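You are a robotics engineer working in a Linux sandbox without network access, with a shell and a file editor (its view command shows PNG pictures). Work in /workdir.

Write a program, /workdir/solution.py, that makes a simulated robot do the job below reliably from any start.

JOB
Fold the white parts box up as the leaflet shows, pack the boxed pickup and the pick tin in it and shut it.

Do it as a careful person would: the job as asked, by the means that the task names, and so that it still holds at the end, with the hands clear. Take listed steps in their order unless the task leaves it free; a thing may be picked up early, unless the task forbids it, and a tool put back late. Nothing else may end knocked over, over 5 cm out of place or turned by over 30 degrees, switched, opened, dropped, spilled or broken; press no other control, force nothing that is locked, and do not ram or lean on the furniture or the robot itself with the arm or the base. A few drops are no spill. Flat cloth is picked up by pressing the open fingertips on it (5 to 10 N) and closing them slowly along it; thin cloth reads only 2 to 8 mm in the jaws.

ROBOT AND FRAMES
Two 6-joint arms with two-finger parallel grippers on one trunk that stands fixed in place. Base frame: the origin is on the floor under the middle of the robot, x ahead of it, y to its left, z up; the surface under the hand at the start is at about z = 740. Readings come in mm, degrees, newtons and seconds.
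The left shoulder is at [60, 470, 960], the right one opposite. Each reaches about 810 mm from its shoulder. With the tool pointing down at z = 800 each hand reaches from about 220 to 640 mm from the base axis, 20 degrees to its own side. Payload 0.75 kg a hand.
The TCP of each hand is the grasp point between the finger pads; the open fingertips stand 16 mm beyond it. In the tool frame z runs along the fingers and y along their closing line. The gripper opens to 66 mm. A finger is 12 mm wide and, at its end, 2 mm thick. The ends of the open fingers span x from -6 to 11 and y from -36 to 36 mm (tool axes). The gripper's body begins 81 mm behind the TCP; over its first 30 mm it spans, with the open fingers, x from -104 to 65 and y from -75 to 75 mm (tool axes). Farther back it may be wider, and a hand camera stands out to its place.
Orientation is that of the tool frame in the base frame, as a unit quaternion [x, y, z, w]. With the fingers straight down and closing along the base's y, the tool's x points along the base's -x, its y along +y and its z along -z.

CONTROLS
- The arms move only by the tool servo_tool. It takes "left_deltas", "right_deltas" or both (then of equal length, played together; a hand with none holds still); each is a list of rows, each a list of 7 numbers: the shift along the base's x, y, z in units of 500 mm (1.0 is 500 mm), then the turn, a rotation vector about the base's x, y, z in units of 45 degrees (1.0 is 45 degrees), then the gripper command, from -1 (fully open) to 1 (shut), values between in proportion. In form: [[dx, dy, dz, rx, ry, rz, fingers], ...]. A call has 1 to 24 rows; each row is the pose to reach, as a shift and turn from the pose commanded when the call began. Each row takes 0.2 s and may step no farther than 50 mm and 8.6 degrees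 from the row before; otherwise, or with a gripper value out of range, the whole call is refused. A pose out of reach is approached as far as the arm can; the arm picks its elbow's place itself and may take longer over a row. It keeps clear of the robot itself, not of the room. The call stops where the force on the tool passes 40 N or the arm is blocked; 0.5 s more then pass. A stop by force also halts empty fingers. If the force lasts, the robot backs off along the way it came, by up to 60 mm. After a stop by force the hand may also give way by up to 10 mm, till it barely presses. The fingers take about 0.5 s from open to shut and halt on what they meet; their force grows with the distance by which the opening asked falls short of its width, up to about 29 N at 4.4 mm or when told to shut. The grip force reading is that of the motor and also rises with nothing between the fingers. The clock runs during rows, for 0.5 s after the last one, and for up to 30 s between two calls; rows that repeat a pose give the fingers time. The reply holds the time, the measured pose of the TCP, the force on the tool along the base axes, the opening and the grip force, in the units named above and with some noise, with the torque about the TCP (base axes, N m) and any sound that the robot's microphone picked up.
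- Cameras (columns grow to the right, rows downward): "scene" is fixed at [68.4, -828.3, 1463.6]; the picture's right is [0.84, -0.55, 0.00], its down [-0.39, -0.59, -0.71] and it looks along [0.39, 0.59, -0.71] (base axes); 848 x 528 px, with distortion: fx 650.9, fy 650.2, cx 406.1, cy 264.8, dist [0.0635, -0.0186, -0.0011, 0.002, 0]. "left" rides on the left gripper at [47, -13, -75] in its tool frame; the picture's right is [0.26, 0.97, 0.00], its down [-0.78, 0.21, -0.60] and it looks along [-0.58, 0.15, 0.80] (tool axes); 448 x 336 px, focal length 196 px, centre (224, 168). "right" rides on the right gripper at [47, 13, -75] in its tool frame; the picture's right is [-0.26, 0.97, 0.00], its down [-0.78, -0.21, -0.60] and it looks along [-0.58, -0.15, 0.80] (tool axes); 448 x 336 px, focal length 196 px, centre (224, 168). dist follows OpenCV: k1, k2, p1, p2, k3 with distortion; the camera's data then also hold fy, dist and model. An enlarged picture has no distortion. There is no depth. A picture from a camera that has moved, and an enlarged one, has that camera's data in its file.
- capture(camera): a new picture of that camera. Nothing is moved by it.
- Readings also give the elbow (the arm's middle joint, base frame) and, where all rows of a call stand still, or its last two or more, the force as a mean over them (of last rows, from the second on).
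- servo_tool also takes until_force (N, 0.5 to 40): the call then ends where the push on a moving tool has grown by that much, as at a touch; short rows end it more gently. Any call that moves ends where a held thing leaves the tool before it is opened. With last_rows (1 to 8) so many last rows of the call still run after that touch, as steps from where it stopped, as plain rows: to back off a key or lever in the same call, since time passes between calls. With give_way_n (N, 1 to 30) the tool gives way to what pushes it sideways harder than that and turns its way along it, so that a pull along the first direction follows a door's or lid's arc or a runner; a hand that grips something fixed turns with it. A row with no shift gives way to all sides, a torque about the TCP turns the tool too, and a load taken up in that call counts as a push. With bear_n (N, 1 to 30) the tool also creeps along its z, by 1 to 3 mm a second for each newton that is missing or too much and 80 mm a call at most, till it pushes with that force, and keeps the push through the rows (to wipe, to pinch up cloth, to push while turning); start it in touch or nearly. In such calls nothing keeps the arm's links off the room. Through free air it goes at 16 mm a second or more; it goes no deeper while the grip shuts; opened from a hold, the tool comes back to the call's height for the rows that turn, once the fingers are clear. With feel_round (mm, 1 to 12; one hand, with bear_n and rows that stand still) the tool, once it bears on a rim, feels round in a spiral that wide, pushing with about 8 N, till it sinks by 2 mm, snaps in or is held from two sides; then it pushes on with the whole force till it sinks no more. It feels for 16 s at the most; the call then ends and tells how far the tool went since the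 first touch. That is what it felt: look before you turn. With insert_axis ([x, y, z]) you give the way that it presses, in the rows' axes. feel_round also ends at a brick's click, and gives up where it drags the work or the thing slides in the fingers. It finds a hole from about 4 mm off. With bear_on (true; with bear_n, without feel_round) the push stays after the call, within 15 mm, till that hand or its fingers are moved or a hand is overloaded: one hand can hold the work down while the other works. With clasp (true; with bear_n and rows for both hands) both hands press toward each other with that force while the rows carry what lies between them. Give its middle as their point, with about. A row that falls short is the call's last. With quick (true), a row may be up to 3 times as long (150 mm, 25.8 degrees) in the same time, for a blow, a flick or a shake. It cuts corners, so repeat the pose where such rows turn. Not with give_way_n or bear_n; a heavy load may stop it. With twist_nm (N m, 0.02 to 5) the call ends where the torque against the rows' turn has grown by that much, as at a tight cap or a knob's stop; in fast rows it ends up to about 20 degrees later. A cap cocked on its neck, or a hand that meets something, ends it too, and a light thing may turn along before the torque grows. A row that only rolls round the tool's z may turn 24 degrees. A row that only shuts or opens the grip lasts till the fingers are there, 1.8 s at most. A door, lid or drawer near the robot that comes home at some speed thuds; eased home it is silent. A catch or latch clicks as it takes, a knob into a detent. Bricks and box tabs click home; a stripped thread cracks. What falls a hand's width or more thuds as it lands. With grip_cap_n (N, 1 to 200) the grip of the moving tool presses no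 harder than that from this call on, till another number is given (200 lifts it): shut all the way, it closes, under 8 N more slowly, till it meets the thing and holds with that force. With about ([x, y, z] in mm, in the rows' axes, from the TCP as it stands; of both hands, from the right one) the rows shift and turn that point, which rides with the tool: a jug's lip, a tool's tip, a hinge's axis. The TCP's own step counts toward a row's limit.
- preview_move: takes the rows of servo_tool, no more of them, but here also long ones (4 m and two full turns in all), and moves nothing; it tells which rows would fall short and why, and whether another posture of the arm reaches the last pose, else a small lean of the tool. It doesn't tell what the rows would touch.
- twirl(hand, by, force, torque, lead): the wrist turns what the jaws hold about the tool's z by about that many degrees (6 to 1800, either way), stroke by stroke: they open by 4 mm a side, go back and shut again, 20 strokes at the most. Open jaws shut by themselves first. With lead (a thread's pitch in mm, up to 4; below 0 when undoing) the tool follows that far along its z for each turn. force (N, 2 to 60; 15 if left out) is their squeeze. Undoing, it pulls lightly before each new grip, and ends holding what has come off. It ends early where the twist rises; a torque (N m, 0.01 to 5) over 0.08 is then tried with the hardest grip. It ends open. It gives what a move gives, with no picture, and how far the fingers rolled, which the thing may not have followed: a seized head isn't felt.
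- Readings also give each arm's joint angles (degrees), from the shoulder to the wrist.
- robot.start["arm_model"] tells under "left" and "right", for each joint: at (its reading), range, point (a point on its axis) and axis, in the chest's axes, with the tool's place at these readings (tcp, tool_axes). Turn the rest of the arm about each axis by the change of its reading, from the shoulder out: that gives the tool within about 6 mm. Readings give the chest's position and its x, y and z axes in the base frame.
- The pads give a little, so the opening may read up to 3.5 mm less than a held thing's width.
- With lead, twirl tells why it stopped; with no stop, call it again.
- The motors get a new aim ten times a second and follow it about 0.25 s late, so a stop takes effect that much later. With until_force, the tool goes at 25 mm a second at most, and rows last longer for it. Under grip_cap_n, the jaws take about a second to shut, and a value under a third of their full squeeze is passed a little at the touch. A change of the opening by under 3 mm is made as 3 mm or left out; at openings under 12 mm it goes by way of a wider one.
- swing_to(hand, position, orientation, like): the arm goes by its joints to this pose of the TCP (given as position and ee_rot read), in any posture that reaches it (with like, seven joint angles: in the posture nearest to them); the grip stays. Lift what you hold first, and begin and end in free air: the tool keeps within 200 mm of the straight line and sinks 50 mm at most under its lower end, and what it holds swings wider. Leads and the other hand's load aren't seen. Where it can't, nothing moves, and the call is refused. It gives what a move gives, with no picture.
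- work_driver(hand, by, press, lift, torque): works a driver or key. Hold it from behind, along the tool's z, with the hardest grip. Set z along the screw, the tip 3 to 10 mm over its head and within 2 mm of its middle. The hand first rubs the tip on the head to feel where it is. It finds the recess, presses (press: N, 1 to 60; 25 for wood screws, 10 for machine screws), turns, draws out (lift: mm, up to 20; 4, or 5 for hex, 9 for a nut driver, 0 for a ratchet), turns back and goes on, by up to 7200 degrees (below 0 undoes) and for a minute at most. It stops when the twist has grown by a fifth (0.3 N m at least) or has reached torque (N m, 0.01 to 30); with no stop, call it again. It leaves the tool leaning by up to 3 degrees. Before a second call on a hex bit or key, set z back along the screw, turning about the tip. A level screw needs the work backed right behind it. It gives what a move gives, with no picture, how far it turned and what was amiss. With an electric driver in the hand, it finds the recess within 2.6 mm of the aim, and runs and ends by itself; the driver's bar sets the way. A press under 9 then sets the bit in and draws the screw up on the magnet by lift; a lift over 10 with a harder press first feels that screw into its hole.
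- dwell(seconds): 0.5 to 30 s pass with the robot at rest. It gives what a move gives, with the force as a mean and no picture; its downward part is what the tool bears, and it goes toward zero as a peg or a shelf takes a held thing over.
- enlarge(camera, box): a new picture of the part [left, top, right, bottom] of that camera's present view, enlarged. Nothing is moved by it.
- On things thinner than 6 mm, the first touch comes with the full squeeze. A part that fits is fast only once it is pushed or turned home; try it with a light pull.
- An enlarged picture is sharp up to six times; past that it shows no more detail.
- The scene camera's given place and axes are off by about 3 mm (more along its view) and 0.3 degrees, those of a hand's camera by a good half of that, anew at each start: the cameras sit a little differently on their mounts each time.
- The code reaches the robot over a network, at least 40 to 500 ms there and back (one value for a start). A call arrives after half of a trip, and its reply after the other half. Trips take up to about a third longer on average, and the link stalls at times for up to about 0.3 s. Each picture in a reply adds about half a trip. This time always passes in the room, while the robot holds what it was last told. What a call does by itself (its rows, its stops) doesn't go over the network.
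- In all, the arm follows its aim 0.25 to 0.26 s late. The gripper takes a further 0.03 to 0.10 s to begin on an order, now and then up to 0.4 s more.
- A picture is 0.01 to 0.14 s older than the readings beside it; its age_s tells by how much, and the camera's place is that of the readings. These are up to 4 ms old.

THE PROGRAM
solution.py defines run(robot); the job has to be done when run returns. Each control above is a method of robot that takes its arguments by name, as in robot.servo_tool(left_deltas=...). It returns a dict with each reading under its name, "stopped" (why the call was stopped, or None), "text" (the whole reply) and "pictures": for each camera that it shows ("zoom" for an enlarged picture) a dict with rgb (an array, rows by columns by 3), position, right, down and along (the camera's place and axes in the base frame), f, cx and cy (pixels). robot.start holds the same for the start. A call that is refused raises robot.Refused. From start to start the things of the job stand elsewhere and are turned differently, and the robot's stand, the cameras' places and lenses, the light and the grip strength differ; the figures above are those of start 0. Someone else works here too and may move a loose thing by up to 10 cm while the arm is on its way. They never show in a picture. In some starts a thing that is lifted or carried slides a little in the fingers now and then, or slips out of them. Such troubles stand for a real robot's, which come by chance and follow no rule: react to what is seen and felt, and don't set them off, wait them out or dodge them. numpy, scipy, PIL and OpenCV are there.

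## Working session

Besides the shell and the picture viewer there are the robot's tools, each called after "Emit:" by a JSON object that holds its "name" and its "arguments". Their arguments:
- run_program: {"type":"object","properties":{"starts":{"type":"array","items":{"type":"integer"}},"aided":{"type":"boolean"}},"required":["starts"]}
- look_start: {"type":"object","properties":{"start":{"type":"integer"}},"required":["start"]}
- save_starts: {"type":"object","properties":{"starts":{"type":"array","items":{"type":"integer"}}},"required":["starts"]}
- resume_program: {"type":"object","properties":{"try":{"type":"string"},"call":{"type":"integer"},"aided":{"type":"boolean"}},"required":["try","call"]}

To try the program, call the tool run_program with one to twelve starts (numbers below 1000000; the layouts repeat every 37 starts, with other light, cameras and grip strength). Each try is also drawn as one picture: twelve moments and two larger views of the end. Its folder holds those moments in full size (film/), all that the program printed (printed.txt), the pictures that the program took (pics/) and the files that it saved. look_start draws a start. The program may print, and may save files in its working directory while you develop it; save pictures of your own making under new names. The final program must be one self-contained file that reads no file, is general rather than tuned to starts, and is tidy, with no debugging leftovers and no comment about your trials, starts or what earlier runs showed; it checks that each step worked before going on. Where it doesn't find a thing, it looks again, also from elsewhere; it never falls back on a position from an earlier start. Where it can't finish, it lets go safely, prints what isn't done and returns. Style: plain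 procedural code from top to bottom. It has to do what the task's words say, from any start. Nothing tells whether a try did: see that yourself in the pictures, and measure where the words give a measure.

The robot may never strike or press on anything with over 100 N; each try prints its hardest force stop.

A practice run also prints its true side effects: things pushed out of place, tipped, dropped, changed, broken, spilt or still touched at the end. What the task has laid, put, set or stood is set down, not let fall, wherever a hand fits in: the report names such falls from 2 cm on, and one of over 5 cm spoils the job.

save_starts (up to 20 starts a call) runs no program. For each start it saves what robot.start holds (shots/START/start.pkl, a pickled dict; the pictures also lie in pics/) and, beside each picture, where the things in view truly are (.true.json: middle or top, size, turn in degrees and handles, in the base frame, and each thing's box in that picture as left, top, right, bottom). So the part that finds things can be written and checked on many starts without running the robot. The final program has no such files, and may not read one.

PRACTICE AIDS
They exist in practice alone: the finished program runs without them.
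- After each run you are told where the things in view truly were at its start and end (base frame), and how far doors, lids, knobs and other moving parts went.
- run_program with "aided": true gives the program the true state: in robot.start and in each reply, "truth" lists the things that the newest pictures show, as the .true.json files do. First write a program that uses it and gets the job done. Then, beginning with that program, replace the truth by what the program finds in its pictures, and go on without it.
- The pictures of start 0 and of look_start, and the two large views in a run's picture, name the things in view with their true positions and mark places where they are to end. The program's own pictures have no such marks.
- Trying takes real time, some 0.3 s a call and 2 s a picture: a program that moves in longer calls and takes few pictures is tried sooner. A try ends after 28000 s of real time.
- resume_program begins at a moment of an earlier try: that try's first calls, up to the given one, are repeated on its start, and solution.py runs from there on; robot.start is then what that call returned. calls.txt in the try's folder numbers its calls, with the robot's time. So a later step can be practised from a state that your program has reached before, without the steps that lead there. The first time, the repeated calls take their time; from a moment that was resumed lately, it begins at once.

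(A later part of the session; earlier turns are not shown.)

Emit:
{"name": "run_program", "arguments": {"starts": [3], "aided": true}}

```text
start 3: the program ran to its end; ended at 8 s after 9 calls; force stops 0; side effects: none; picture: runs/003_start3/film.png
truly, at the start (base frame, mm): white parts box middle [468.0, -123.0, 741.0], turned 176.0 degrees; boxed pickup middle [490.0, 247.0, 750.0], turned 40.0 degrees; white parts box inside top [468.0, -125.0, 743.0], turned 176.0 degrees; pick tin middle [615.0, 80.0, 749.0], turned -16.0 degrees; white parts box right side middle [356.0, -116.0, 741.0], turned to -0.0 degrees (shut 90.0, open 0.0); white parts box right front ear middle [363.0, -9.0, 741.0], turned to -0.0 degrees (shut 90.0, open 0.0); white parts box right back ear middle [350.0, -223.0, 741.0], turned to 0.0 degrees (shut 90.0, open 0.0); white parts box inner wall middle [478.0, 41.0, 741.0], turned to -0.0 degrees (shut 90.0, open 0.0); white parts box front wall middle [475.0, -16.0, 741.0], turned to -0.0 degrees (shut 90.0, open 0.0); white parts box wall top middle [477.0, 13.0, 741.0], turned to -0.0 degrees (shut 90.0, open 0.0); white parts box back wall middle [462.0, -230.0, 741.0], turned to -0.0 degrees (shut 90.0, open 0.0); white parts box right lid wing middle [354.0, -329.0, 741.0], turned to 0.0 degrees (shut 90.0, open 0.0); green power lead middle [440.0, 421.0, 743.0]; white parts box left side middle [580.0, -130.0, 741.0], turned to 0.0 degrees (shut 90.0, open 0.0); white parts box lid middle [455.0, -332.0, 741.0], turned to 0.0 degrees (shut 90.0, open 0.0); green power plug middle [533.0, 388.0, 745.0], turned -90.0 degrees
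truly, at the end (base frame, mm): white parts box middle [468.0, -123.0, 741.0], turned 176.0 degrees; boxed pickup middle [490.0, 247.0, 750.0], turned 40.0 degrees; white parts box inside top [468.0, -125.0, 743.0], turned 176.0 degrees; pick tin middle [615.0, 80.0, 749.0], turned -16.0 degrees; bush nut middle [391.0, -555.0, 753.0], turned -90.0 degrees; bush nut middle [391.0, -597.0, 753.0], turned -90.0 degrees; bush nut middle [391.0, -639.0, 753.0], turned -90.0 degrees; peg board middle [374.0, -660.0, 749.0], turned -90.0 degrees; white parts box lid flap middle [449.0, -429.0, 741.0], turned to 0.0 degrees (shut 90.0, open 0.0); white parts box right front ear middle [363.0, -9.0, 741.0], turned to -0.0 degrees (shut 90.0, open 0.0); white parts box right lid wing middle [354.0, -329.0, 741.0], turned to 0.0 degrees (shut 90.0, open 0.0); white parts box inner wall middle [478.0, 41.0, 741.0], turned to -0.0 degrees (shut 90.0, open 0.0); white parts box wall top middle [477.0, 13.0, 741.0], turned to -0.0 degrees (shut 90.0, open 0.0); white parts box front wall middle [475.0, -16.0, 741.0], turned to -0.0 degrees (shut 90.0, open 0.0); white parts box lid middle [455.0, -332.0, 741.0], turned to 0.0 degrees (shut 90.0, open 0.0); white parts box right side middle [356.0, -116.0, 741.0], turned to -0.0 degrees (shut 90.0, open 0.0)
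truly, parts that move: white parts box right side turns from 90 (shut) to 0 (open) degrees: -0 at the start, -0 to -0 on the way, -0 at the end; white parts box right front ear turns from 90 (shut) to 0 (open) degrees: -0 at the start, -0 to -0 on the way, -0 at the end; white parts box right back ear turns from 90 (shut) to 0 (open) degrees: 0 at the start, 0 to 0 on the way, 0 at the end; white parts box inner wall turns from 90 (shut) to 0 (open) degrees: -0 at the start, -0 to -0 on the way, -0 at the end; white parts box front wall turns from 90 (shut) to 0 (open) degrees: -0 at the start, -0 to -0 on the way, -0 at the end; white parts box wall top turns from 90 (shut) to 0 (open) degrees: -0 at the start, -0 to -0 on the way, -0 at the end; white parts box back wall turns from 90 (shut) to 0 (open) degrees: -0 at the start, -0 to -0 on the way, -0 at the end; white parts box right lid wing turns from 90 (shut) to 0 (open) degrees: 0 at the start, 0 to 0 on the way, 0 at the end
 40.0, 'tilt': 0, 'foot_top_z': [740.0, 761.0]}, {'name': 'white parts box inside', 'top': [468.0, -125.0, 743.0], 'size': [146.0, 126.0], 'yaw': 176.0}, {'name': 'pick tin', 'centre': [615.0, 80.0, 749.0], 'size': [50.0, 50.0, 19.0], 'yaw': -16.0, 'tilt': 0, 'foot_top_z': [740.0, 759.0]}, {'name': 'bush nut', 'centre': [391.0, -555.0, 753.0], 'size': [11.0, 13.0, 10.0], 'yaw': -90.0, 'tilt': 0, 'foot_top_z': [748.0, 757.0]}, {'name': 'bush nut', 'centre': [391.0, -597.0, 753.0], 'size': [11.0, 13.0, 10.0], 'yaw': -90.0, 'tilt': 0, 'foot_top_z': [748.0, 757.0]}, {'name': 'bush nut', 'centre': [391.0, -639.0, 753.0], 'size': [11.0, 13.0, 10.0], 'yaw': -90.0, 'tilt': 0, 'foot_top_z': [748.0, 757.0]}, {'name': 'peg board', 'centre': [374.0, -660.0, 749.0], 'size': [250.0, 62.0, 18.0], 'yaw':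 -90.0, 'tilt': 0, 'foot_top_z': [740.0, 758.0]}, {'name': 'white parts box lid flap', 'centre': [449.0, -429.0, 741.0], 'handles': [[448.0, -443.0, 741.0]], 'moves': 'turns', 'axis': [-1.0, 0.06, 0.0], 'pivot': [451.0, -408.0, 741.0], 'now': 0.0, 'shut_open': [90.0, 0.0]}, {'name': 'white parts box right front ear', 'centre': [363.0, -9.0, 741.0], 'handles': [[369.0, 13.0, 741.0]], 'moves': 'turns', 'axis': [1.0, -0.06, 0.0], 'pivot': [360.0, -38.0, 741.0], 'now': -0.0, 'shut_open': [90.0, 0.0]}, {'name': 'white parts box right lid wing', 'centre': [354.0, -329.0, 741.0], 'handles': [[338.0, -340.0, 741.0]], 'moves': 'turns', 'axis': [0.06, 1.0, 0.0], 'pivot': [373.0, -327.0, 741.0], 'now': 0.0, 'shut_open': [90.0, 0.0]}, {'name': 'white parts box inner wall', 'centre': [478.0, 41.0, 741.0], 'handles': [[479.0, 58.0, 741.0]], 'moves': 'turns', 'axis': [1.0, -0.06, 0.0], 'pivot': [477.0, 16.0, 741.0], 'now': -0.0, 'shut_open': [90.0, 0.0]}, {'name': 'white parts box wall top', 'centre': [477.0, 13.0, 741.0], 'moves': 'turns', 'axis': [1.0, -0.06, 0.0], 'pivot': [476.0, 9.0, 741.0], 'now': -0.0, 'shut_open': [90.0, 0.0]}, {'name': 'white parts box front wall', 'centre': [475.0, -16.0, 741.0], 'moves': 'turns', 'axis': [1.0, -0.06, 0.0], 'pivot': [473.0, -42.0, 741.0], 'now': -0.0, 'shut_open': [90.0, 0.0]}, {'name': 'white parts box lid', 'centre': [455.0, -332.0, 741.0], 'moves': 'turns', 'axis': [-1.0, 0.06, 0.0], 'pivot': [460.0, -256.0, 741.0], 'now': 0.0, 'shut_open': [90.0, 0.0]}, {'name': 'white parts box right side', 'centre': [356.0, -116.0, 741.0], 'moves': 'turns', 'axis': [0.06, 1.0, 0.0], 'pivot': [382.0, -118.0, 741.0], 'now': -0.0, 'shut_open': [90.0, 0.0]}]
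```

```bash
cd /workdir; head -c 3500 runs/003_start3/printed.txt; ls runs/003_start3/pics; python3 - <<'E'
from PIL import Image
W,H=848,528
im=Image.new('RGB',(W*2,H*2))
for i in range(4):
    im.paste(Image.open(f'runs/003_start3/z{i}.png'),((i%2)*W,(i//2)*H))
im.save(f'/tmp/m0.png')
im=Image.new('RGB',(W*2,H*2))
for i in range(3):
    im.paste(Image.open(f'runs/003_start3/z{i+4}.png'),((i%2)*W,(i//2)*H))
im.save(f'/tmp/m1.png')
E
```

```text
time: 2.2
left_position: [314.9, 158.9, 1048.6]
left_ee_rot: [0.001, 1.0, 0.005, -0.006]
left_wrist_force: [-0.4, 0.4, -0.1]
left_torque: [-0.01, -0.04, -0.01]
left_gripper_width: 66.1
left_grip_force: 0.1
left_joint angles: [50.6, 9.0, 0.0, 80.7, 0.2, 91.3, 50.4]
left_elbow: [127.0, 387.9, 1246.8]
right_position: [300.5, -519.1, 1046.3]
right_ee_rot: [-0.002, 1.0, 0.003, -0.007]
right_wrist_force: [2.6, -0.9, 1.4]
right_torque: [0.03, 0.09, -0.01]
right_gripper_width: 66.1
right_grip_force: 0.0
right_joint angles: [-11.6, -20.9, 0.0, 113.8, 0.1, 87.9, -11.8]
right_elbow: [10.1, -460.0, 1262.0]
chest position: [-0.0, 0.0, 960.0]
chest axes: [[1.0, 0.0, 0.0], [0.0, 1.0, 0.0], [0.0, 0.0, 1.0]]
2.64 times; it has an f, cx and cy of its own
dict_keys(['stopped', 'text', '2.64 times; it has an f, cx and cy of its own', 'truth', 'pictures'])
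time: 7.7
left_position: [315.0, 158.9, 1048.7]
left_ee_rot: [0.001, 1.0, 0.005, -0.007]
left_wrist_force: [0.2, 0.2, -0.3]
left_mean force: [-0.04, 0.16, -0.06]
left_torque: [0.01, -0.04, 0.01]
left_gripper_width: 66.1
left_grip_force: 0.1
left_joint angles: [50.6, 9.0, 0.0, 80.7, 0.2, 91.3, 50.4]
left_elbow: [127.0, 387.9, 1246.8]
right_position: [299.9, -519.4, 1046.0]
right_ee_rot: [-0.002, 1.0, 0.002, -0.007]
right_wrist_force: [0.9, 0.0, 0.6]
right_mean force: [1.23, -0.19, 0.09]
right_torque: [-0.06, -0.08, -0.01]
right_gripper_width: 0.0
right_grip_force: 22.5
right_joint angles: [-11.7, -20.9, 0.0, 114.0, 0.0, 87.9, -12.0]
right_elbow: [9.1, -460.1, 1261.1]
right joints allow a turn about the tool's z of: [180.0, -160.0]
chest position: [-0.0, 0.0, 960.0]
chest axes: [[1.0, 0.0, 0.0], [0.0, 1.0, 0.0], [0.0, 0.0, 1.0]]
dict_keys(['stopped', 'text', 'time', 'left_position', 'left_ee_rot', 'left_wrist_force', 'left_mean force', 'left_torque', 'left_gripper_width', 'left_grip_force', 'left_joint angles', 'left_elbow', 'right_position', 'right_ee_rot', 'right_wrist_force', 'right_mean force', 'right_torque', 'right_gripper_width', 'right_grip_force', 'right_joint angles', 'right_elbow', "right joints allow a turn about the tool's z of", 'chest position', 'chest axes', 'truth', 'pictures']) dict_keys([])
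[{'name': 'white parts box', 'centre': [468.0, -123.0, 741.0], 'size': [173.0, 163.0, 3.0], 'yaw': 176.0, 'tilt': 0, 'foot_top_z': [740.0, 743.0]}, {'name': 'boxed pickup', 'centre': [490.0, 247.0, 750.0], 'size': [95.0, 45.0, 21.0], 'yaw': 40.0, 'tilt': 0, 'foot_top_z': [740.0, 761.0]}, {'name': 'white parts box inside', 'top': [468.0, -125.0, 743.0], 'size': [146.0, 126.0], 'yaw': 176.0}, {'name': 'pick tin', 'centre': [615.0, 80.0, 749.0], 'size': [50.0, 50.0, 19.0], 'yaw': -16.0, 'tilt': 0, 'foot_top_z': [740.0, 759.0]}, {'name': 'bush nut', 'centre': [391.0, -555.0, 753.0], 'size': [11.0, 13.0, 10.0], 'yaw': -90.0, 'tilt': 0, 'foot_top_z': [748.0, 757.0]}, {'name': 'bush nut', 'centre': [391.0, -597.0, 753.0], 'size': [11.0, 13.0, 10.0], 'yaw': -90.0, 'tilt': 0, 'foot_top_z': [748.0, 757.0]}, {'name': 'bush nut', 'centre': [391.0, -639.0, 753.0], 'size': [11.0, 13.0, 10.0], 'yaw': -90.0, 'tilt': 0, 'foot_top_z': [748.0, 757.0]}, {'name': 'peg board', 'centre': [374.0, -660.0, 749.0], 'size': [250.0, 62.0, 18.0], 'yaw': -90.0, 'tilt': 0, 'foot_top_z': [740.0, 758.0]}, {'name': 'white parts box lid flap', 'centre': [449.0, -429.0, 741.0], 'handles': [[448.0, -443.0, 741.0]], 'moves': 'turns', 'axis': [-1.0, 0.06, 0.0], 'pivot': [451.0, -408.0, 741.0], 'now': 0.0, 'shut_open': [90.0, 0.0]}, {'name': 000_left.json
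000_left.png
000_right.json
000_right.png
000_scene.json
000_scene.png
002_zoom.json
002_zoom.png
003_zoom.json
003_zoom.png
004_zoom.json
004_zoom.png
005_zoom.json
005_zoom.png
006_zoom.json
006_zoom.png
007_zoom.json
007_zoom.png
008_zoom.json
008_zoom.png
```

View /tmp/m0.png

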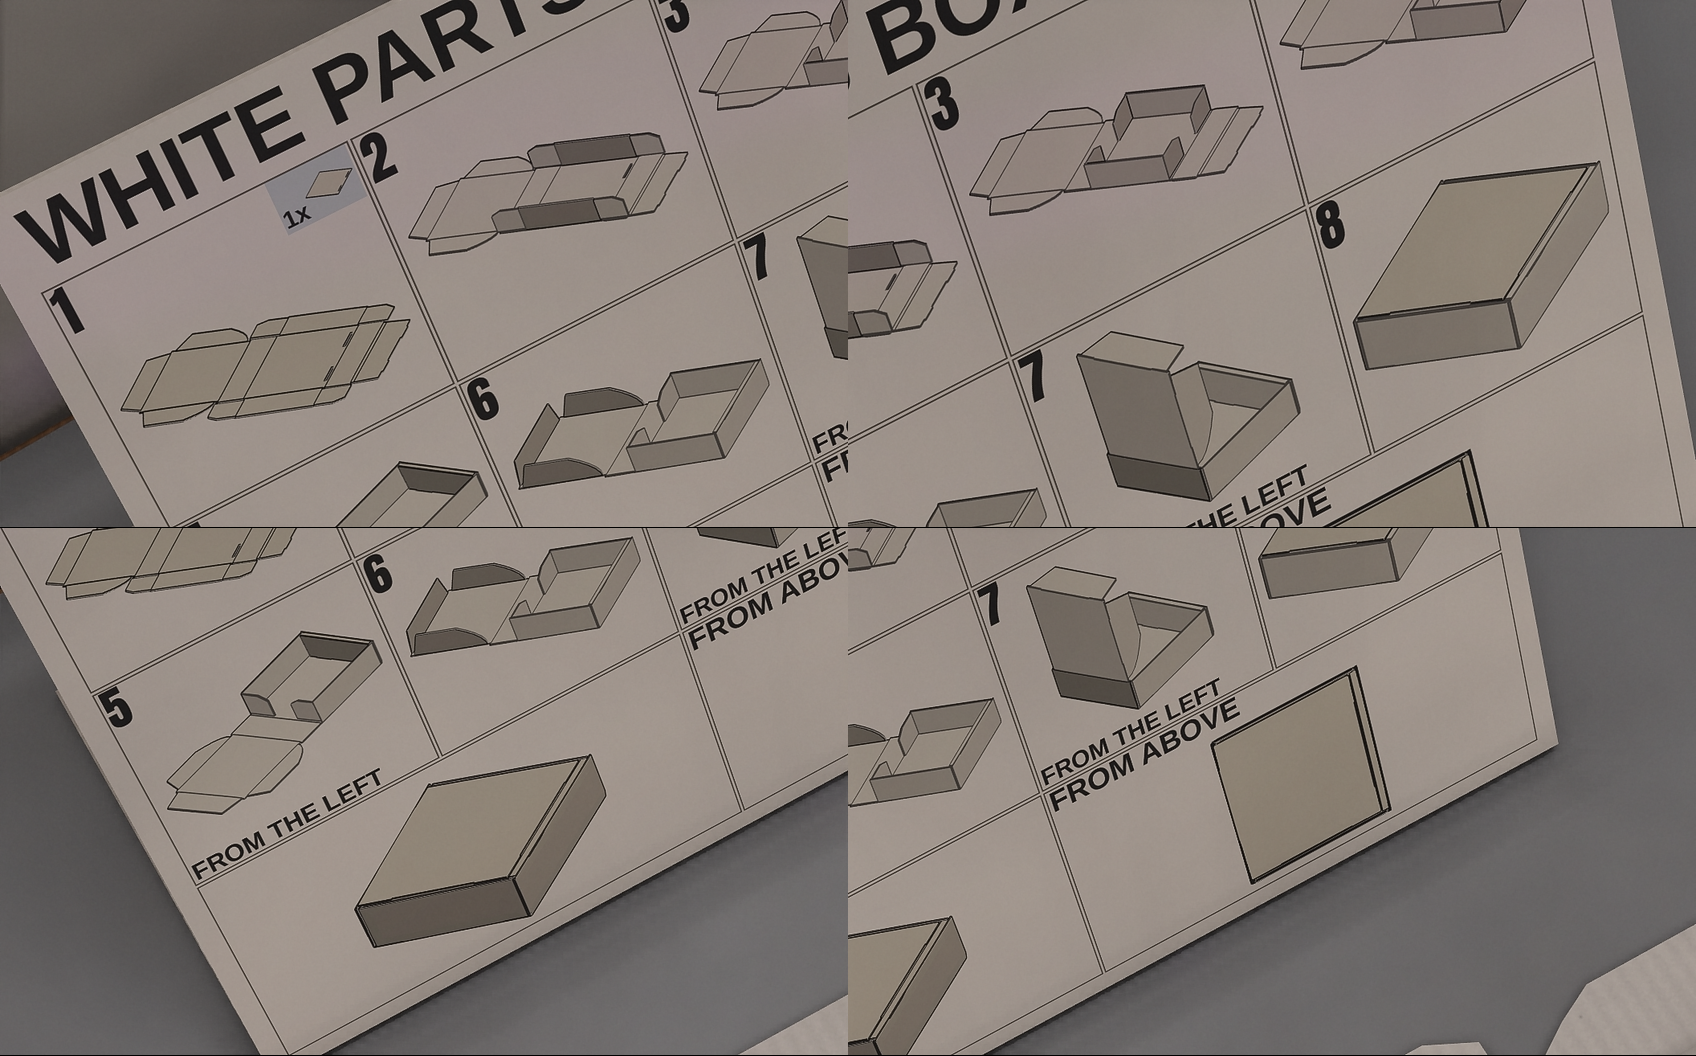

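View /tmp/m1.png

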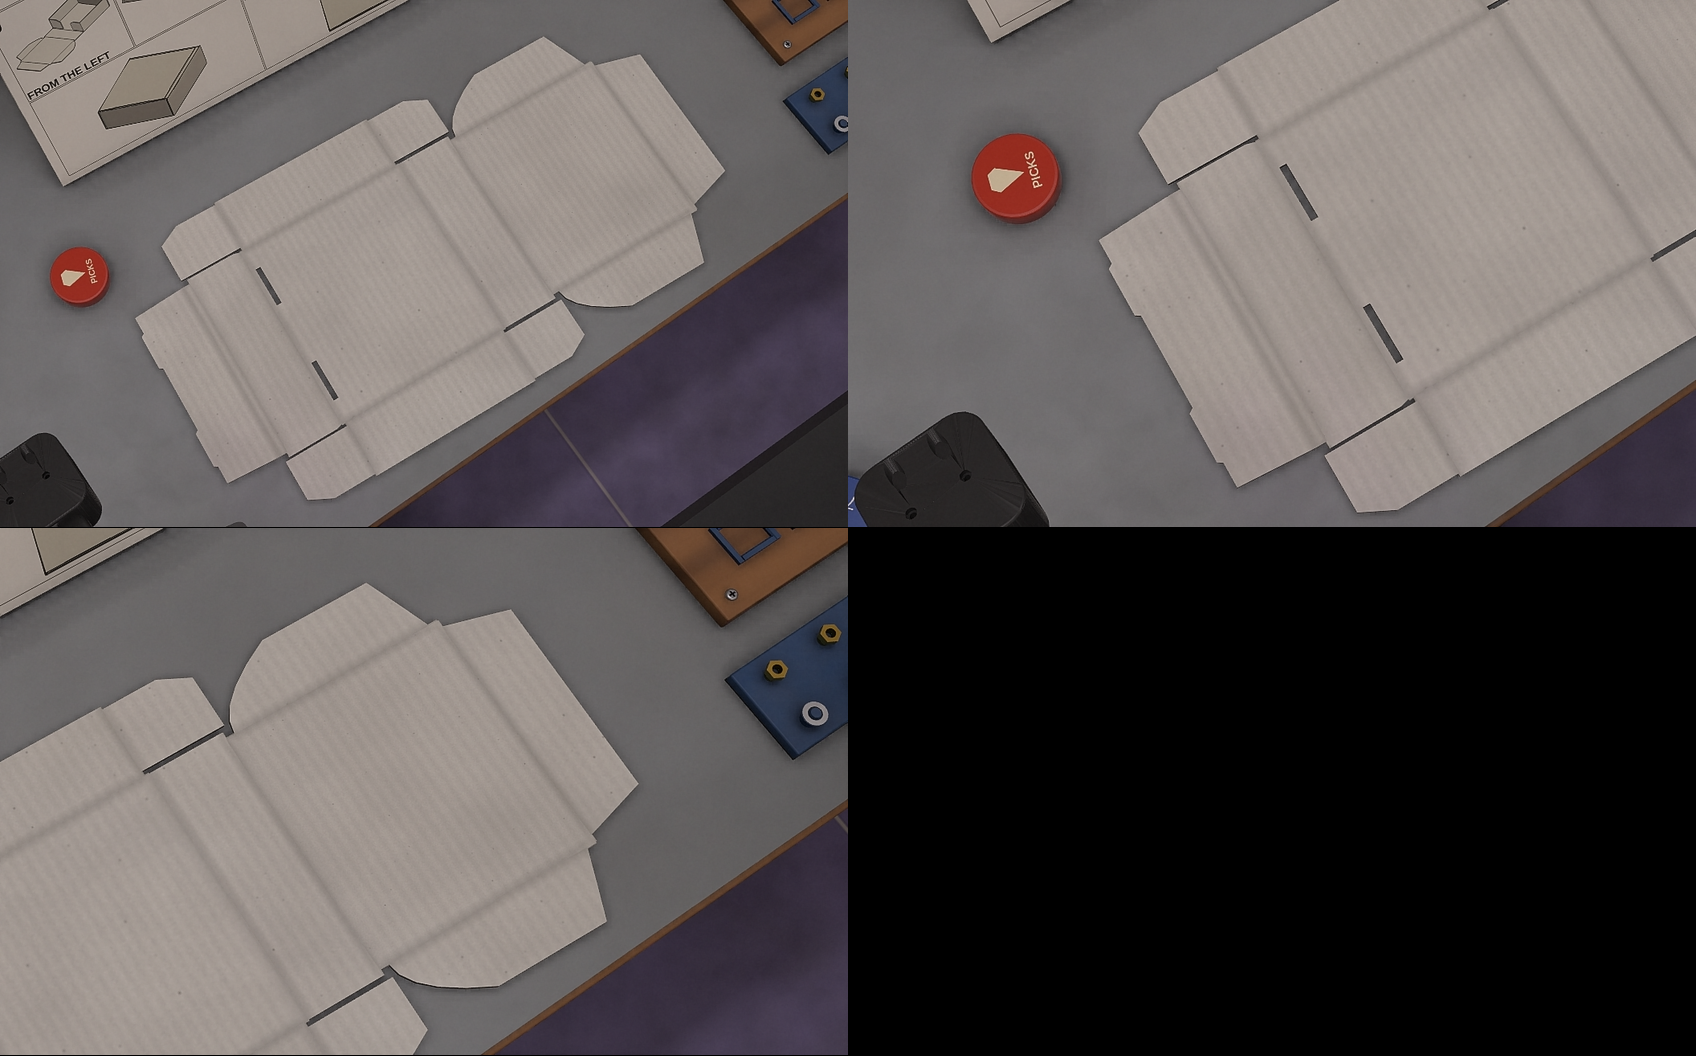

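```bash
cd /workdir; python3 - <<'E'
from PIL import Image
W,H=848,528
im=Image.new('RGB',(W*2,H*3))
for i,s in enumerate([6,7,8,14,16,17]):
    im.paste(Image.open(f'shots/{s}/pics/000_scene.png'),((i%2)*W,(i//2)*H))
im.save(f'/tmp/m0.png')
import json,pickle
for s in range(20):
    T={}
    for c in ['scene','left','right']:
        for t in json.load(open(f'shots/{s}/pics/000_{c}.true.json'))['things']:
            T[t['name']]=t
    d=pickle.load(open(f'shots/{s}/start.pkl','rb'))
    p=d['pictures']['scene']
    print(s,T.get('green power plug',{}).get('centre'),T.get('green power plug',{}).get('yaw'),p['position'],round(p['f']),d['chest position'],d['left_position'],d['right_position'])
    if 'leaflet' in T: print(T['leaflet'])
E
```

```text
0 None None [  68.4 -828.3 1463.6] 651 [0.2, 0.0, 960.1] [352.9, 7.7, 1003.8] [430.7, -409.4, 1033.7]
1 [383.0, 352.0, 745.0] -90.0 [ -93.8  142.7 2021.6] 711 [0.0, 0.1, 959.8] [382.1, 248.4, 1029.1] [279.4, -71.3, 1053.9]
2 [433.0, 402.0, 745.0] -90.0 [  19.5 -430.1 2071.2] 711 [0.1, -0.1, 960.0] [339.3, 97.9, 1029.2] [263.6, -118.3, 1072.4]
3 [533.0, 388.0, 745.0] -90.0 [ 294.7   80.8 1756.2] 683 [-0.0, 0.0, 960.0] [315.2, 159.3, 1048.6] [275.9, -84.1, 1045.9]
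4 [433.0, 388.0, 745.0] -90.0 [ 195.9  -79.7 1768.6] 537 [-0.1, 0.2, 960.0] [358.0, 215.0, 972.0] [337.4, -102.4, 1010.1]
5 [433.0, 452.0, 745.0] -90.0 [ 198.5 -180.1 1748.2] 685 [0.0, 0.1, 959.9] [390.3, 217.7, 995.7] [326.4, -134.0, 1033.6]
6 [433.0, 338.0, 745.0] -90.0 [-122.9 -124.2 2089.2] 711 [-0.2, -0.1, 960.2] [331.9, 120.7, 1023.0] [324.9, -136.1, 1024.6]
7 [433.0, 502.0, 745.0] -90.0 [ 232.5   93.6 1801.8] 479 [-0.1, 0.1, 960.1] [402.1, 353.2, 973.4] [287.0, -26.8, 1051.0]
8 [383.0, 288.0, 745.0] -90.0 [ 109.9  -20.1 1718.9] 518 [0.1, -0.1, 960.0] [287.3, -7.1, 944.4] [304.5, -350.7, 1061.5]
9 None None [ -124.9 -1120.6  1502.8] 711 [0.1, -0.1, 959.9] [345.9, 66.3, 1001.9] [396.7, -264.7, 1006.8]
10 [483.0, 352.0, 745.0] -90.0 [ 144.8   11.8 1771.4] 688 [-0.1, 0.0, 960.0] [384.5, 160.5, 973.8] [378.2, -174.8, 1001.8]
11 None None [ 205.9 -155.6 1806.9] 711 [-0.0, 0.1, 959.9] [371.7, 189.4, 1014.0] [396.1, -128.1, 971.1]
12 None None [ 256.5  -28.7 1768.2] 626 [-0.2, -0.1, 959.9] [356.8, 215.9, 1054.9] [331.2, -119.0, 1030.3]
13 [483.0, 338.0, 745.0] -90.0 [ 285.7 -221.3 1752.4] 571 [-0.1, 0.1, 960.1] [324.0, 140.6, 1047.8] [280.7, -67.9, 1070.0]
14 [433.0, 502.0, 745.0] -90.0 [ 201.6   87.5 1824.4] 661 [0.1, -0.0, 960.2] [458.9, 369.6, 1026.0] [341.0, -85.8, 1005.6]
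15 [433.0, 438.0, 745.0] -90.0 [ 169.6 -133.1 1771.3] 627 [0.0, 0.0, 959.9] [341.2, 242.1, 1046.7] [279.7, -70.1, 1058.7]
16 [383.0, 238.0, 745.0] -90.0 [  81.  -116.6 1749.6] 711 [-0.0, -0.0, 959.9] [335.9, 108.0, 1044.3] [371.3, -190.5, 1003.2]
{'name': 'leaflet', 'centre': [641.0, -216.0, 873.0], 'size': [420.0, 193.0, 265.0], 'yaw': -106.0, 'tilt': 0, 'foot_top_z': [740.0, 1005.0], 'box': [120, 165, 407, 336]}
17 [483.0, 402.0, 745.0] -90.0 [   41.4 -1002.5  1634.1] 711 [0.1, -0.0, 960.1] [344.6, 234.6, 1011.1] [277.8, -77.6, 1047.3]
18 [433.0, 452.0, 745.0] -90.0 [ 207.    85.4 1782. ] 648 [0.1, -0.0, 960.1] [362.7, 310.3, 1003.3] [350.5, -34.6, 1007.9]
19 None None [ 229.3 -126.5 1743.2] 711 [0.1, -0.0, 960.1] [355.5, 219.3, 1041.9] [328.7, -127.6, 995.6]
```

View /tmp/m0.png

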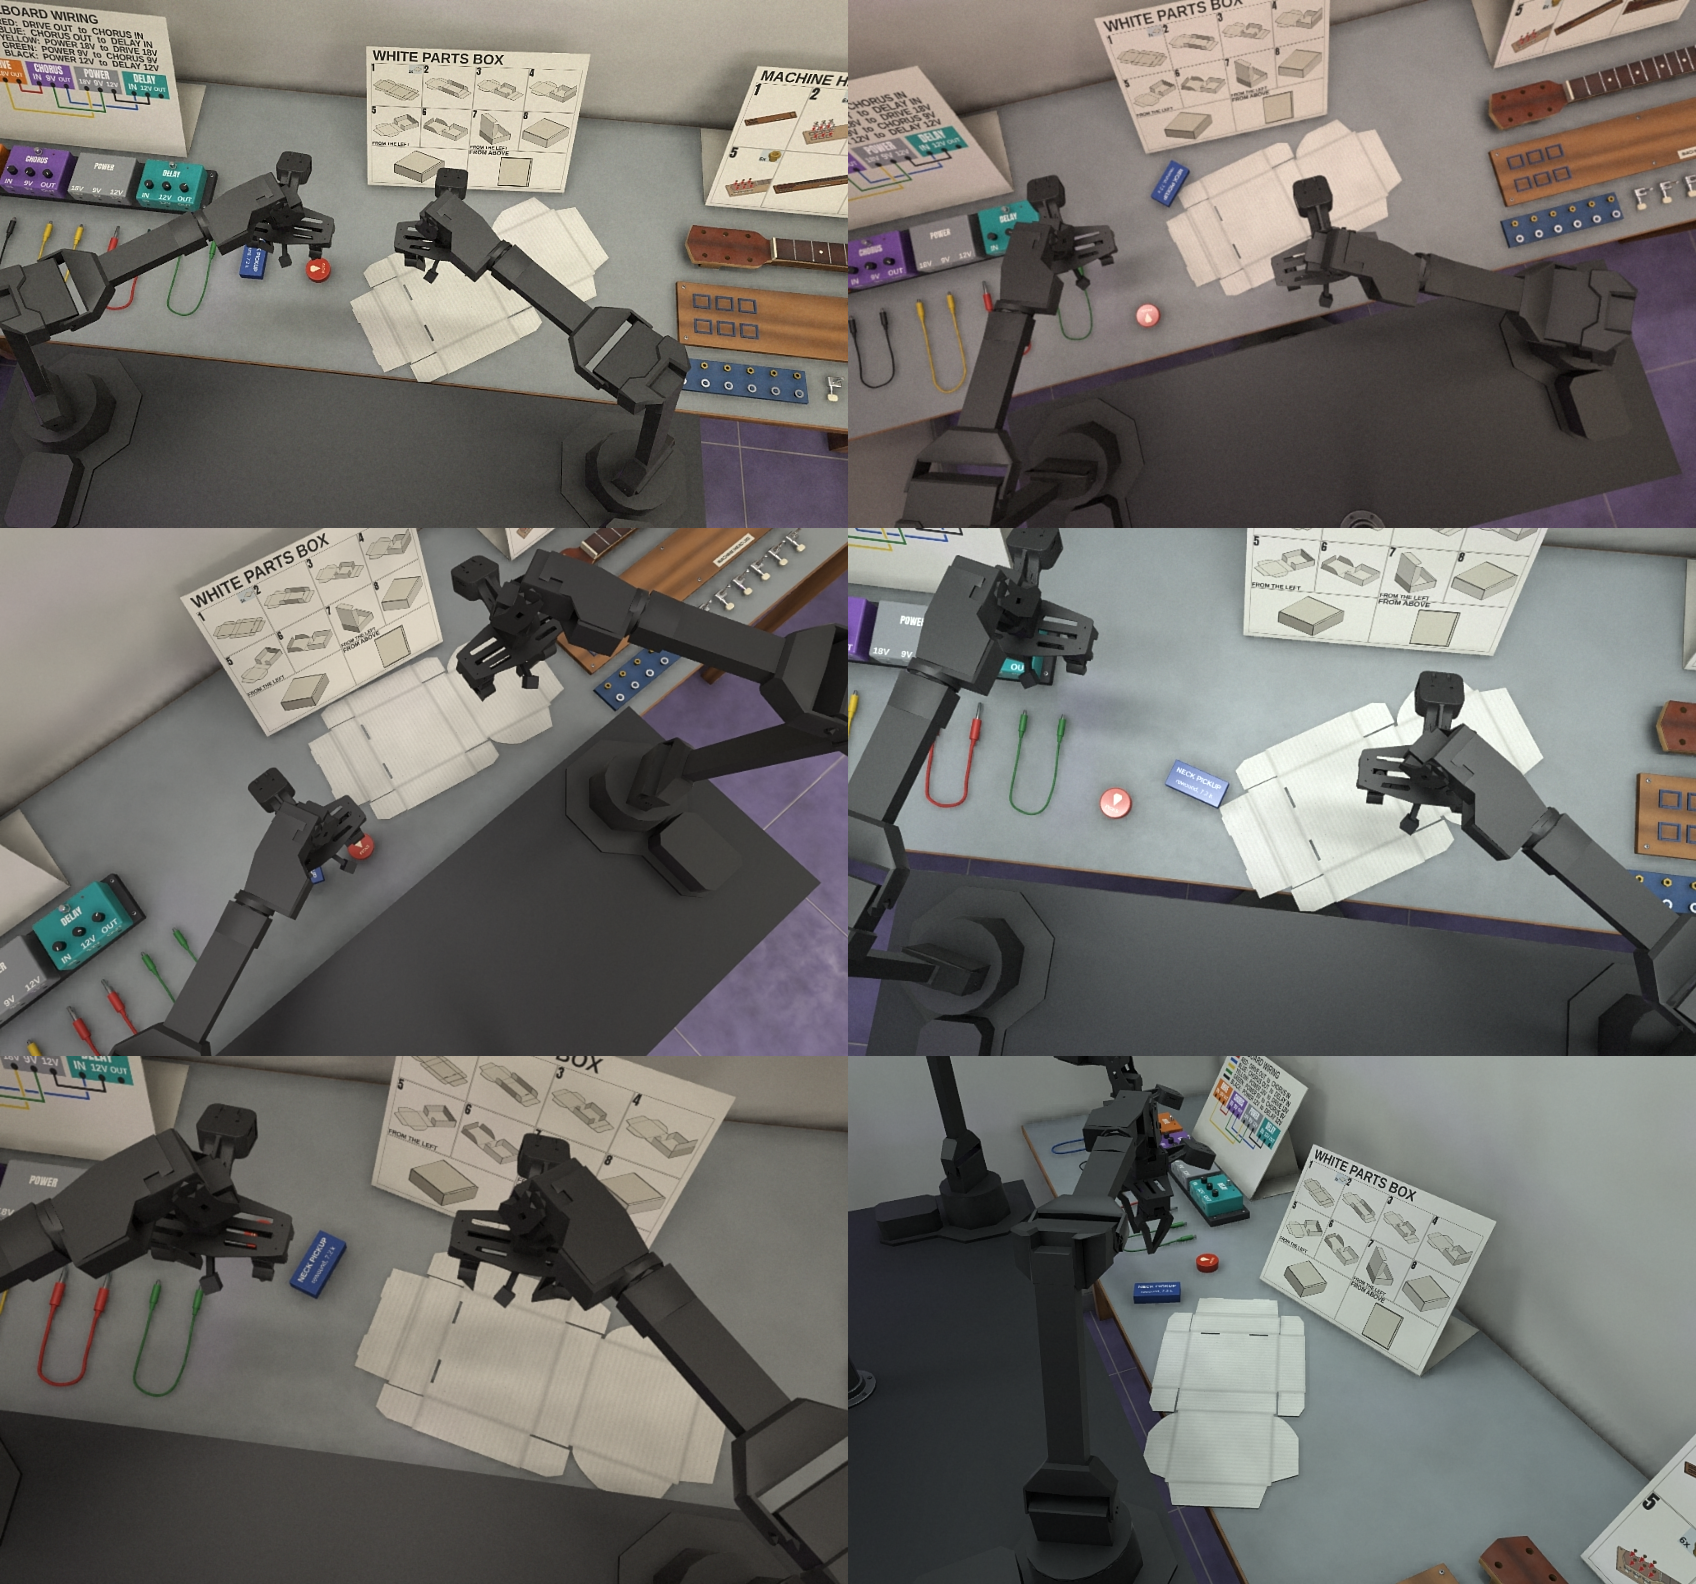

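```bash
mkdir -p /workdir/dev; cd /workdir; cat > dev/util.py <<'E'
import numpy as np, cv2, json, pickle
from PIL import Image
def load_pic(base):
    d=json.load(open(base+'.json')); d['rgb']=np.array(Image.open(base+'.png').convert('RGB'))
    for k in ['position','right','down','along']: d[k]=np.array(d[k],float)
    return d
def project(c,P):
    P=np.asarray(P,float)-c['position']
    z=P@c['along']; x=(P@c['right'])/z; y=(P@c['down'])/z
    if 'dist' in c and c['dist'] is not None:
        k1,k2,p1,p2,k3=c['dist']; r2=x*x+y*y; g=1+r2*(k1+r2*(k2+r2*k3))
        x,y=x*g+2*p1*x*y+p2*(r2+2*x*x), y*g+p1*(r2+2*y*y)+2*p2*x*y
    return np.stack([c['cx']+c['f']*x,c['cy']+c.get('fy',c['f'])*y],-1)
def topview(c,x0,x1,y0,y1,z,res):
    xs=np.arange(x1,x0,-res); ys=np.arange(y1,y0,-res)
    X,Y=np.meshgrid(xs,ys,indexing='ij')
    uv=project(c,np.stack([X,Y,np.full_like(X,z)],-1)).astype(np.float32)-0.5
    return cv2.remap(c['rgb'],uv[...,0],uv[...,1],cv2.INTER_CUBIC)
E
python3 - <<'E'
import sys; sys.path.insert(0,'dev')
from util import *
ims=[]
for s in range(20):
    c=load_pic(f'shots/{s}/pics/000_scene')
    t=topview(c,100,900,-700,500,741,3.0).copy()
    for x in range(200,900,100): cv2.line(t,(0,int((900-x)/3)),(12,int((900-x)/3)),(255,255,0),1)
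    cv2.line(t,(int(500/3),0),(int(500/3),300),(0,255,0),1)
    cv2.line(t,(0,int(500/3)),(400,int(500/3)),(0,255,0),1)
    cv2.putText(t,str(s),(20,20),0,0.7,(255,0,0),2)
    ims.append(t)
Image.fromarray(np.vstack([np.hstack(ims[i*4:i*4+4]) for i in range(5)])).save('/tmp/m0.png')
c=load_pic('runs/003_start3/pics/006_zoom')
th=np.radians(-3.6)
us=np.arange(160,-160,-1/3.); vs=np.arange(220,-350,-1/3.)
U,V=np.meshgrid(us,vs,indexing='ij')
P=np.stack([468+U*np.cos(th)-V*np.sin(th),-123+U*np.sin(th)+V*np.cos(th),np.full_like(U,742.6)],-1)
uv=project(c,P).astype(np.float32)-0.5
t=cv2.remap(c['rgb'],uv[...,0],uv[...,1],cv2.INTER_CUBIC)
t=np.clip((t.astype(float)-60)*2.0,0,255).astype(np.uint8)
Image.fromarray(t).save('/tmp/m1.png')
E
```

```text
(no output)
```

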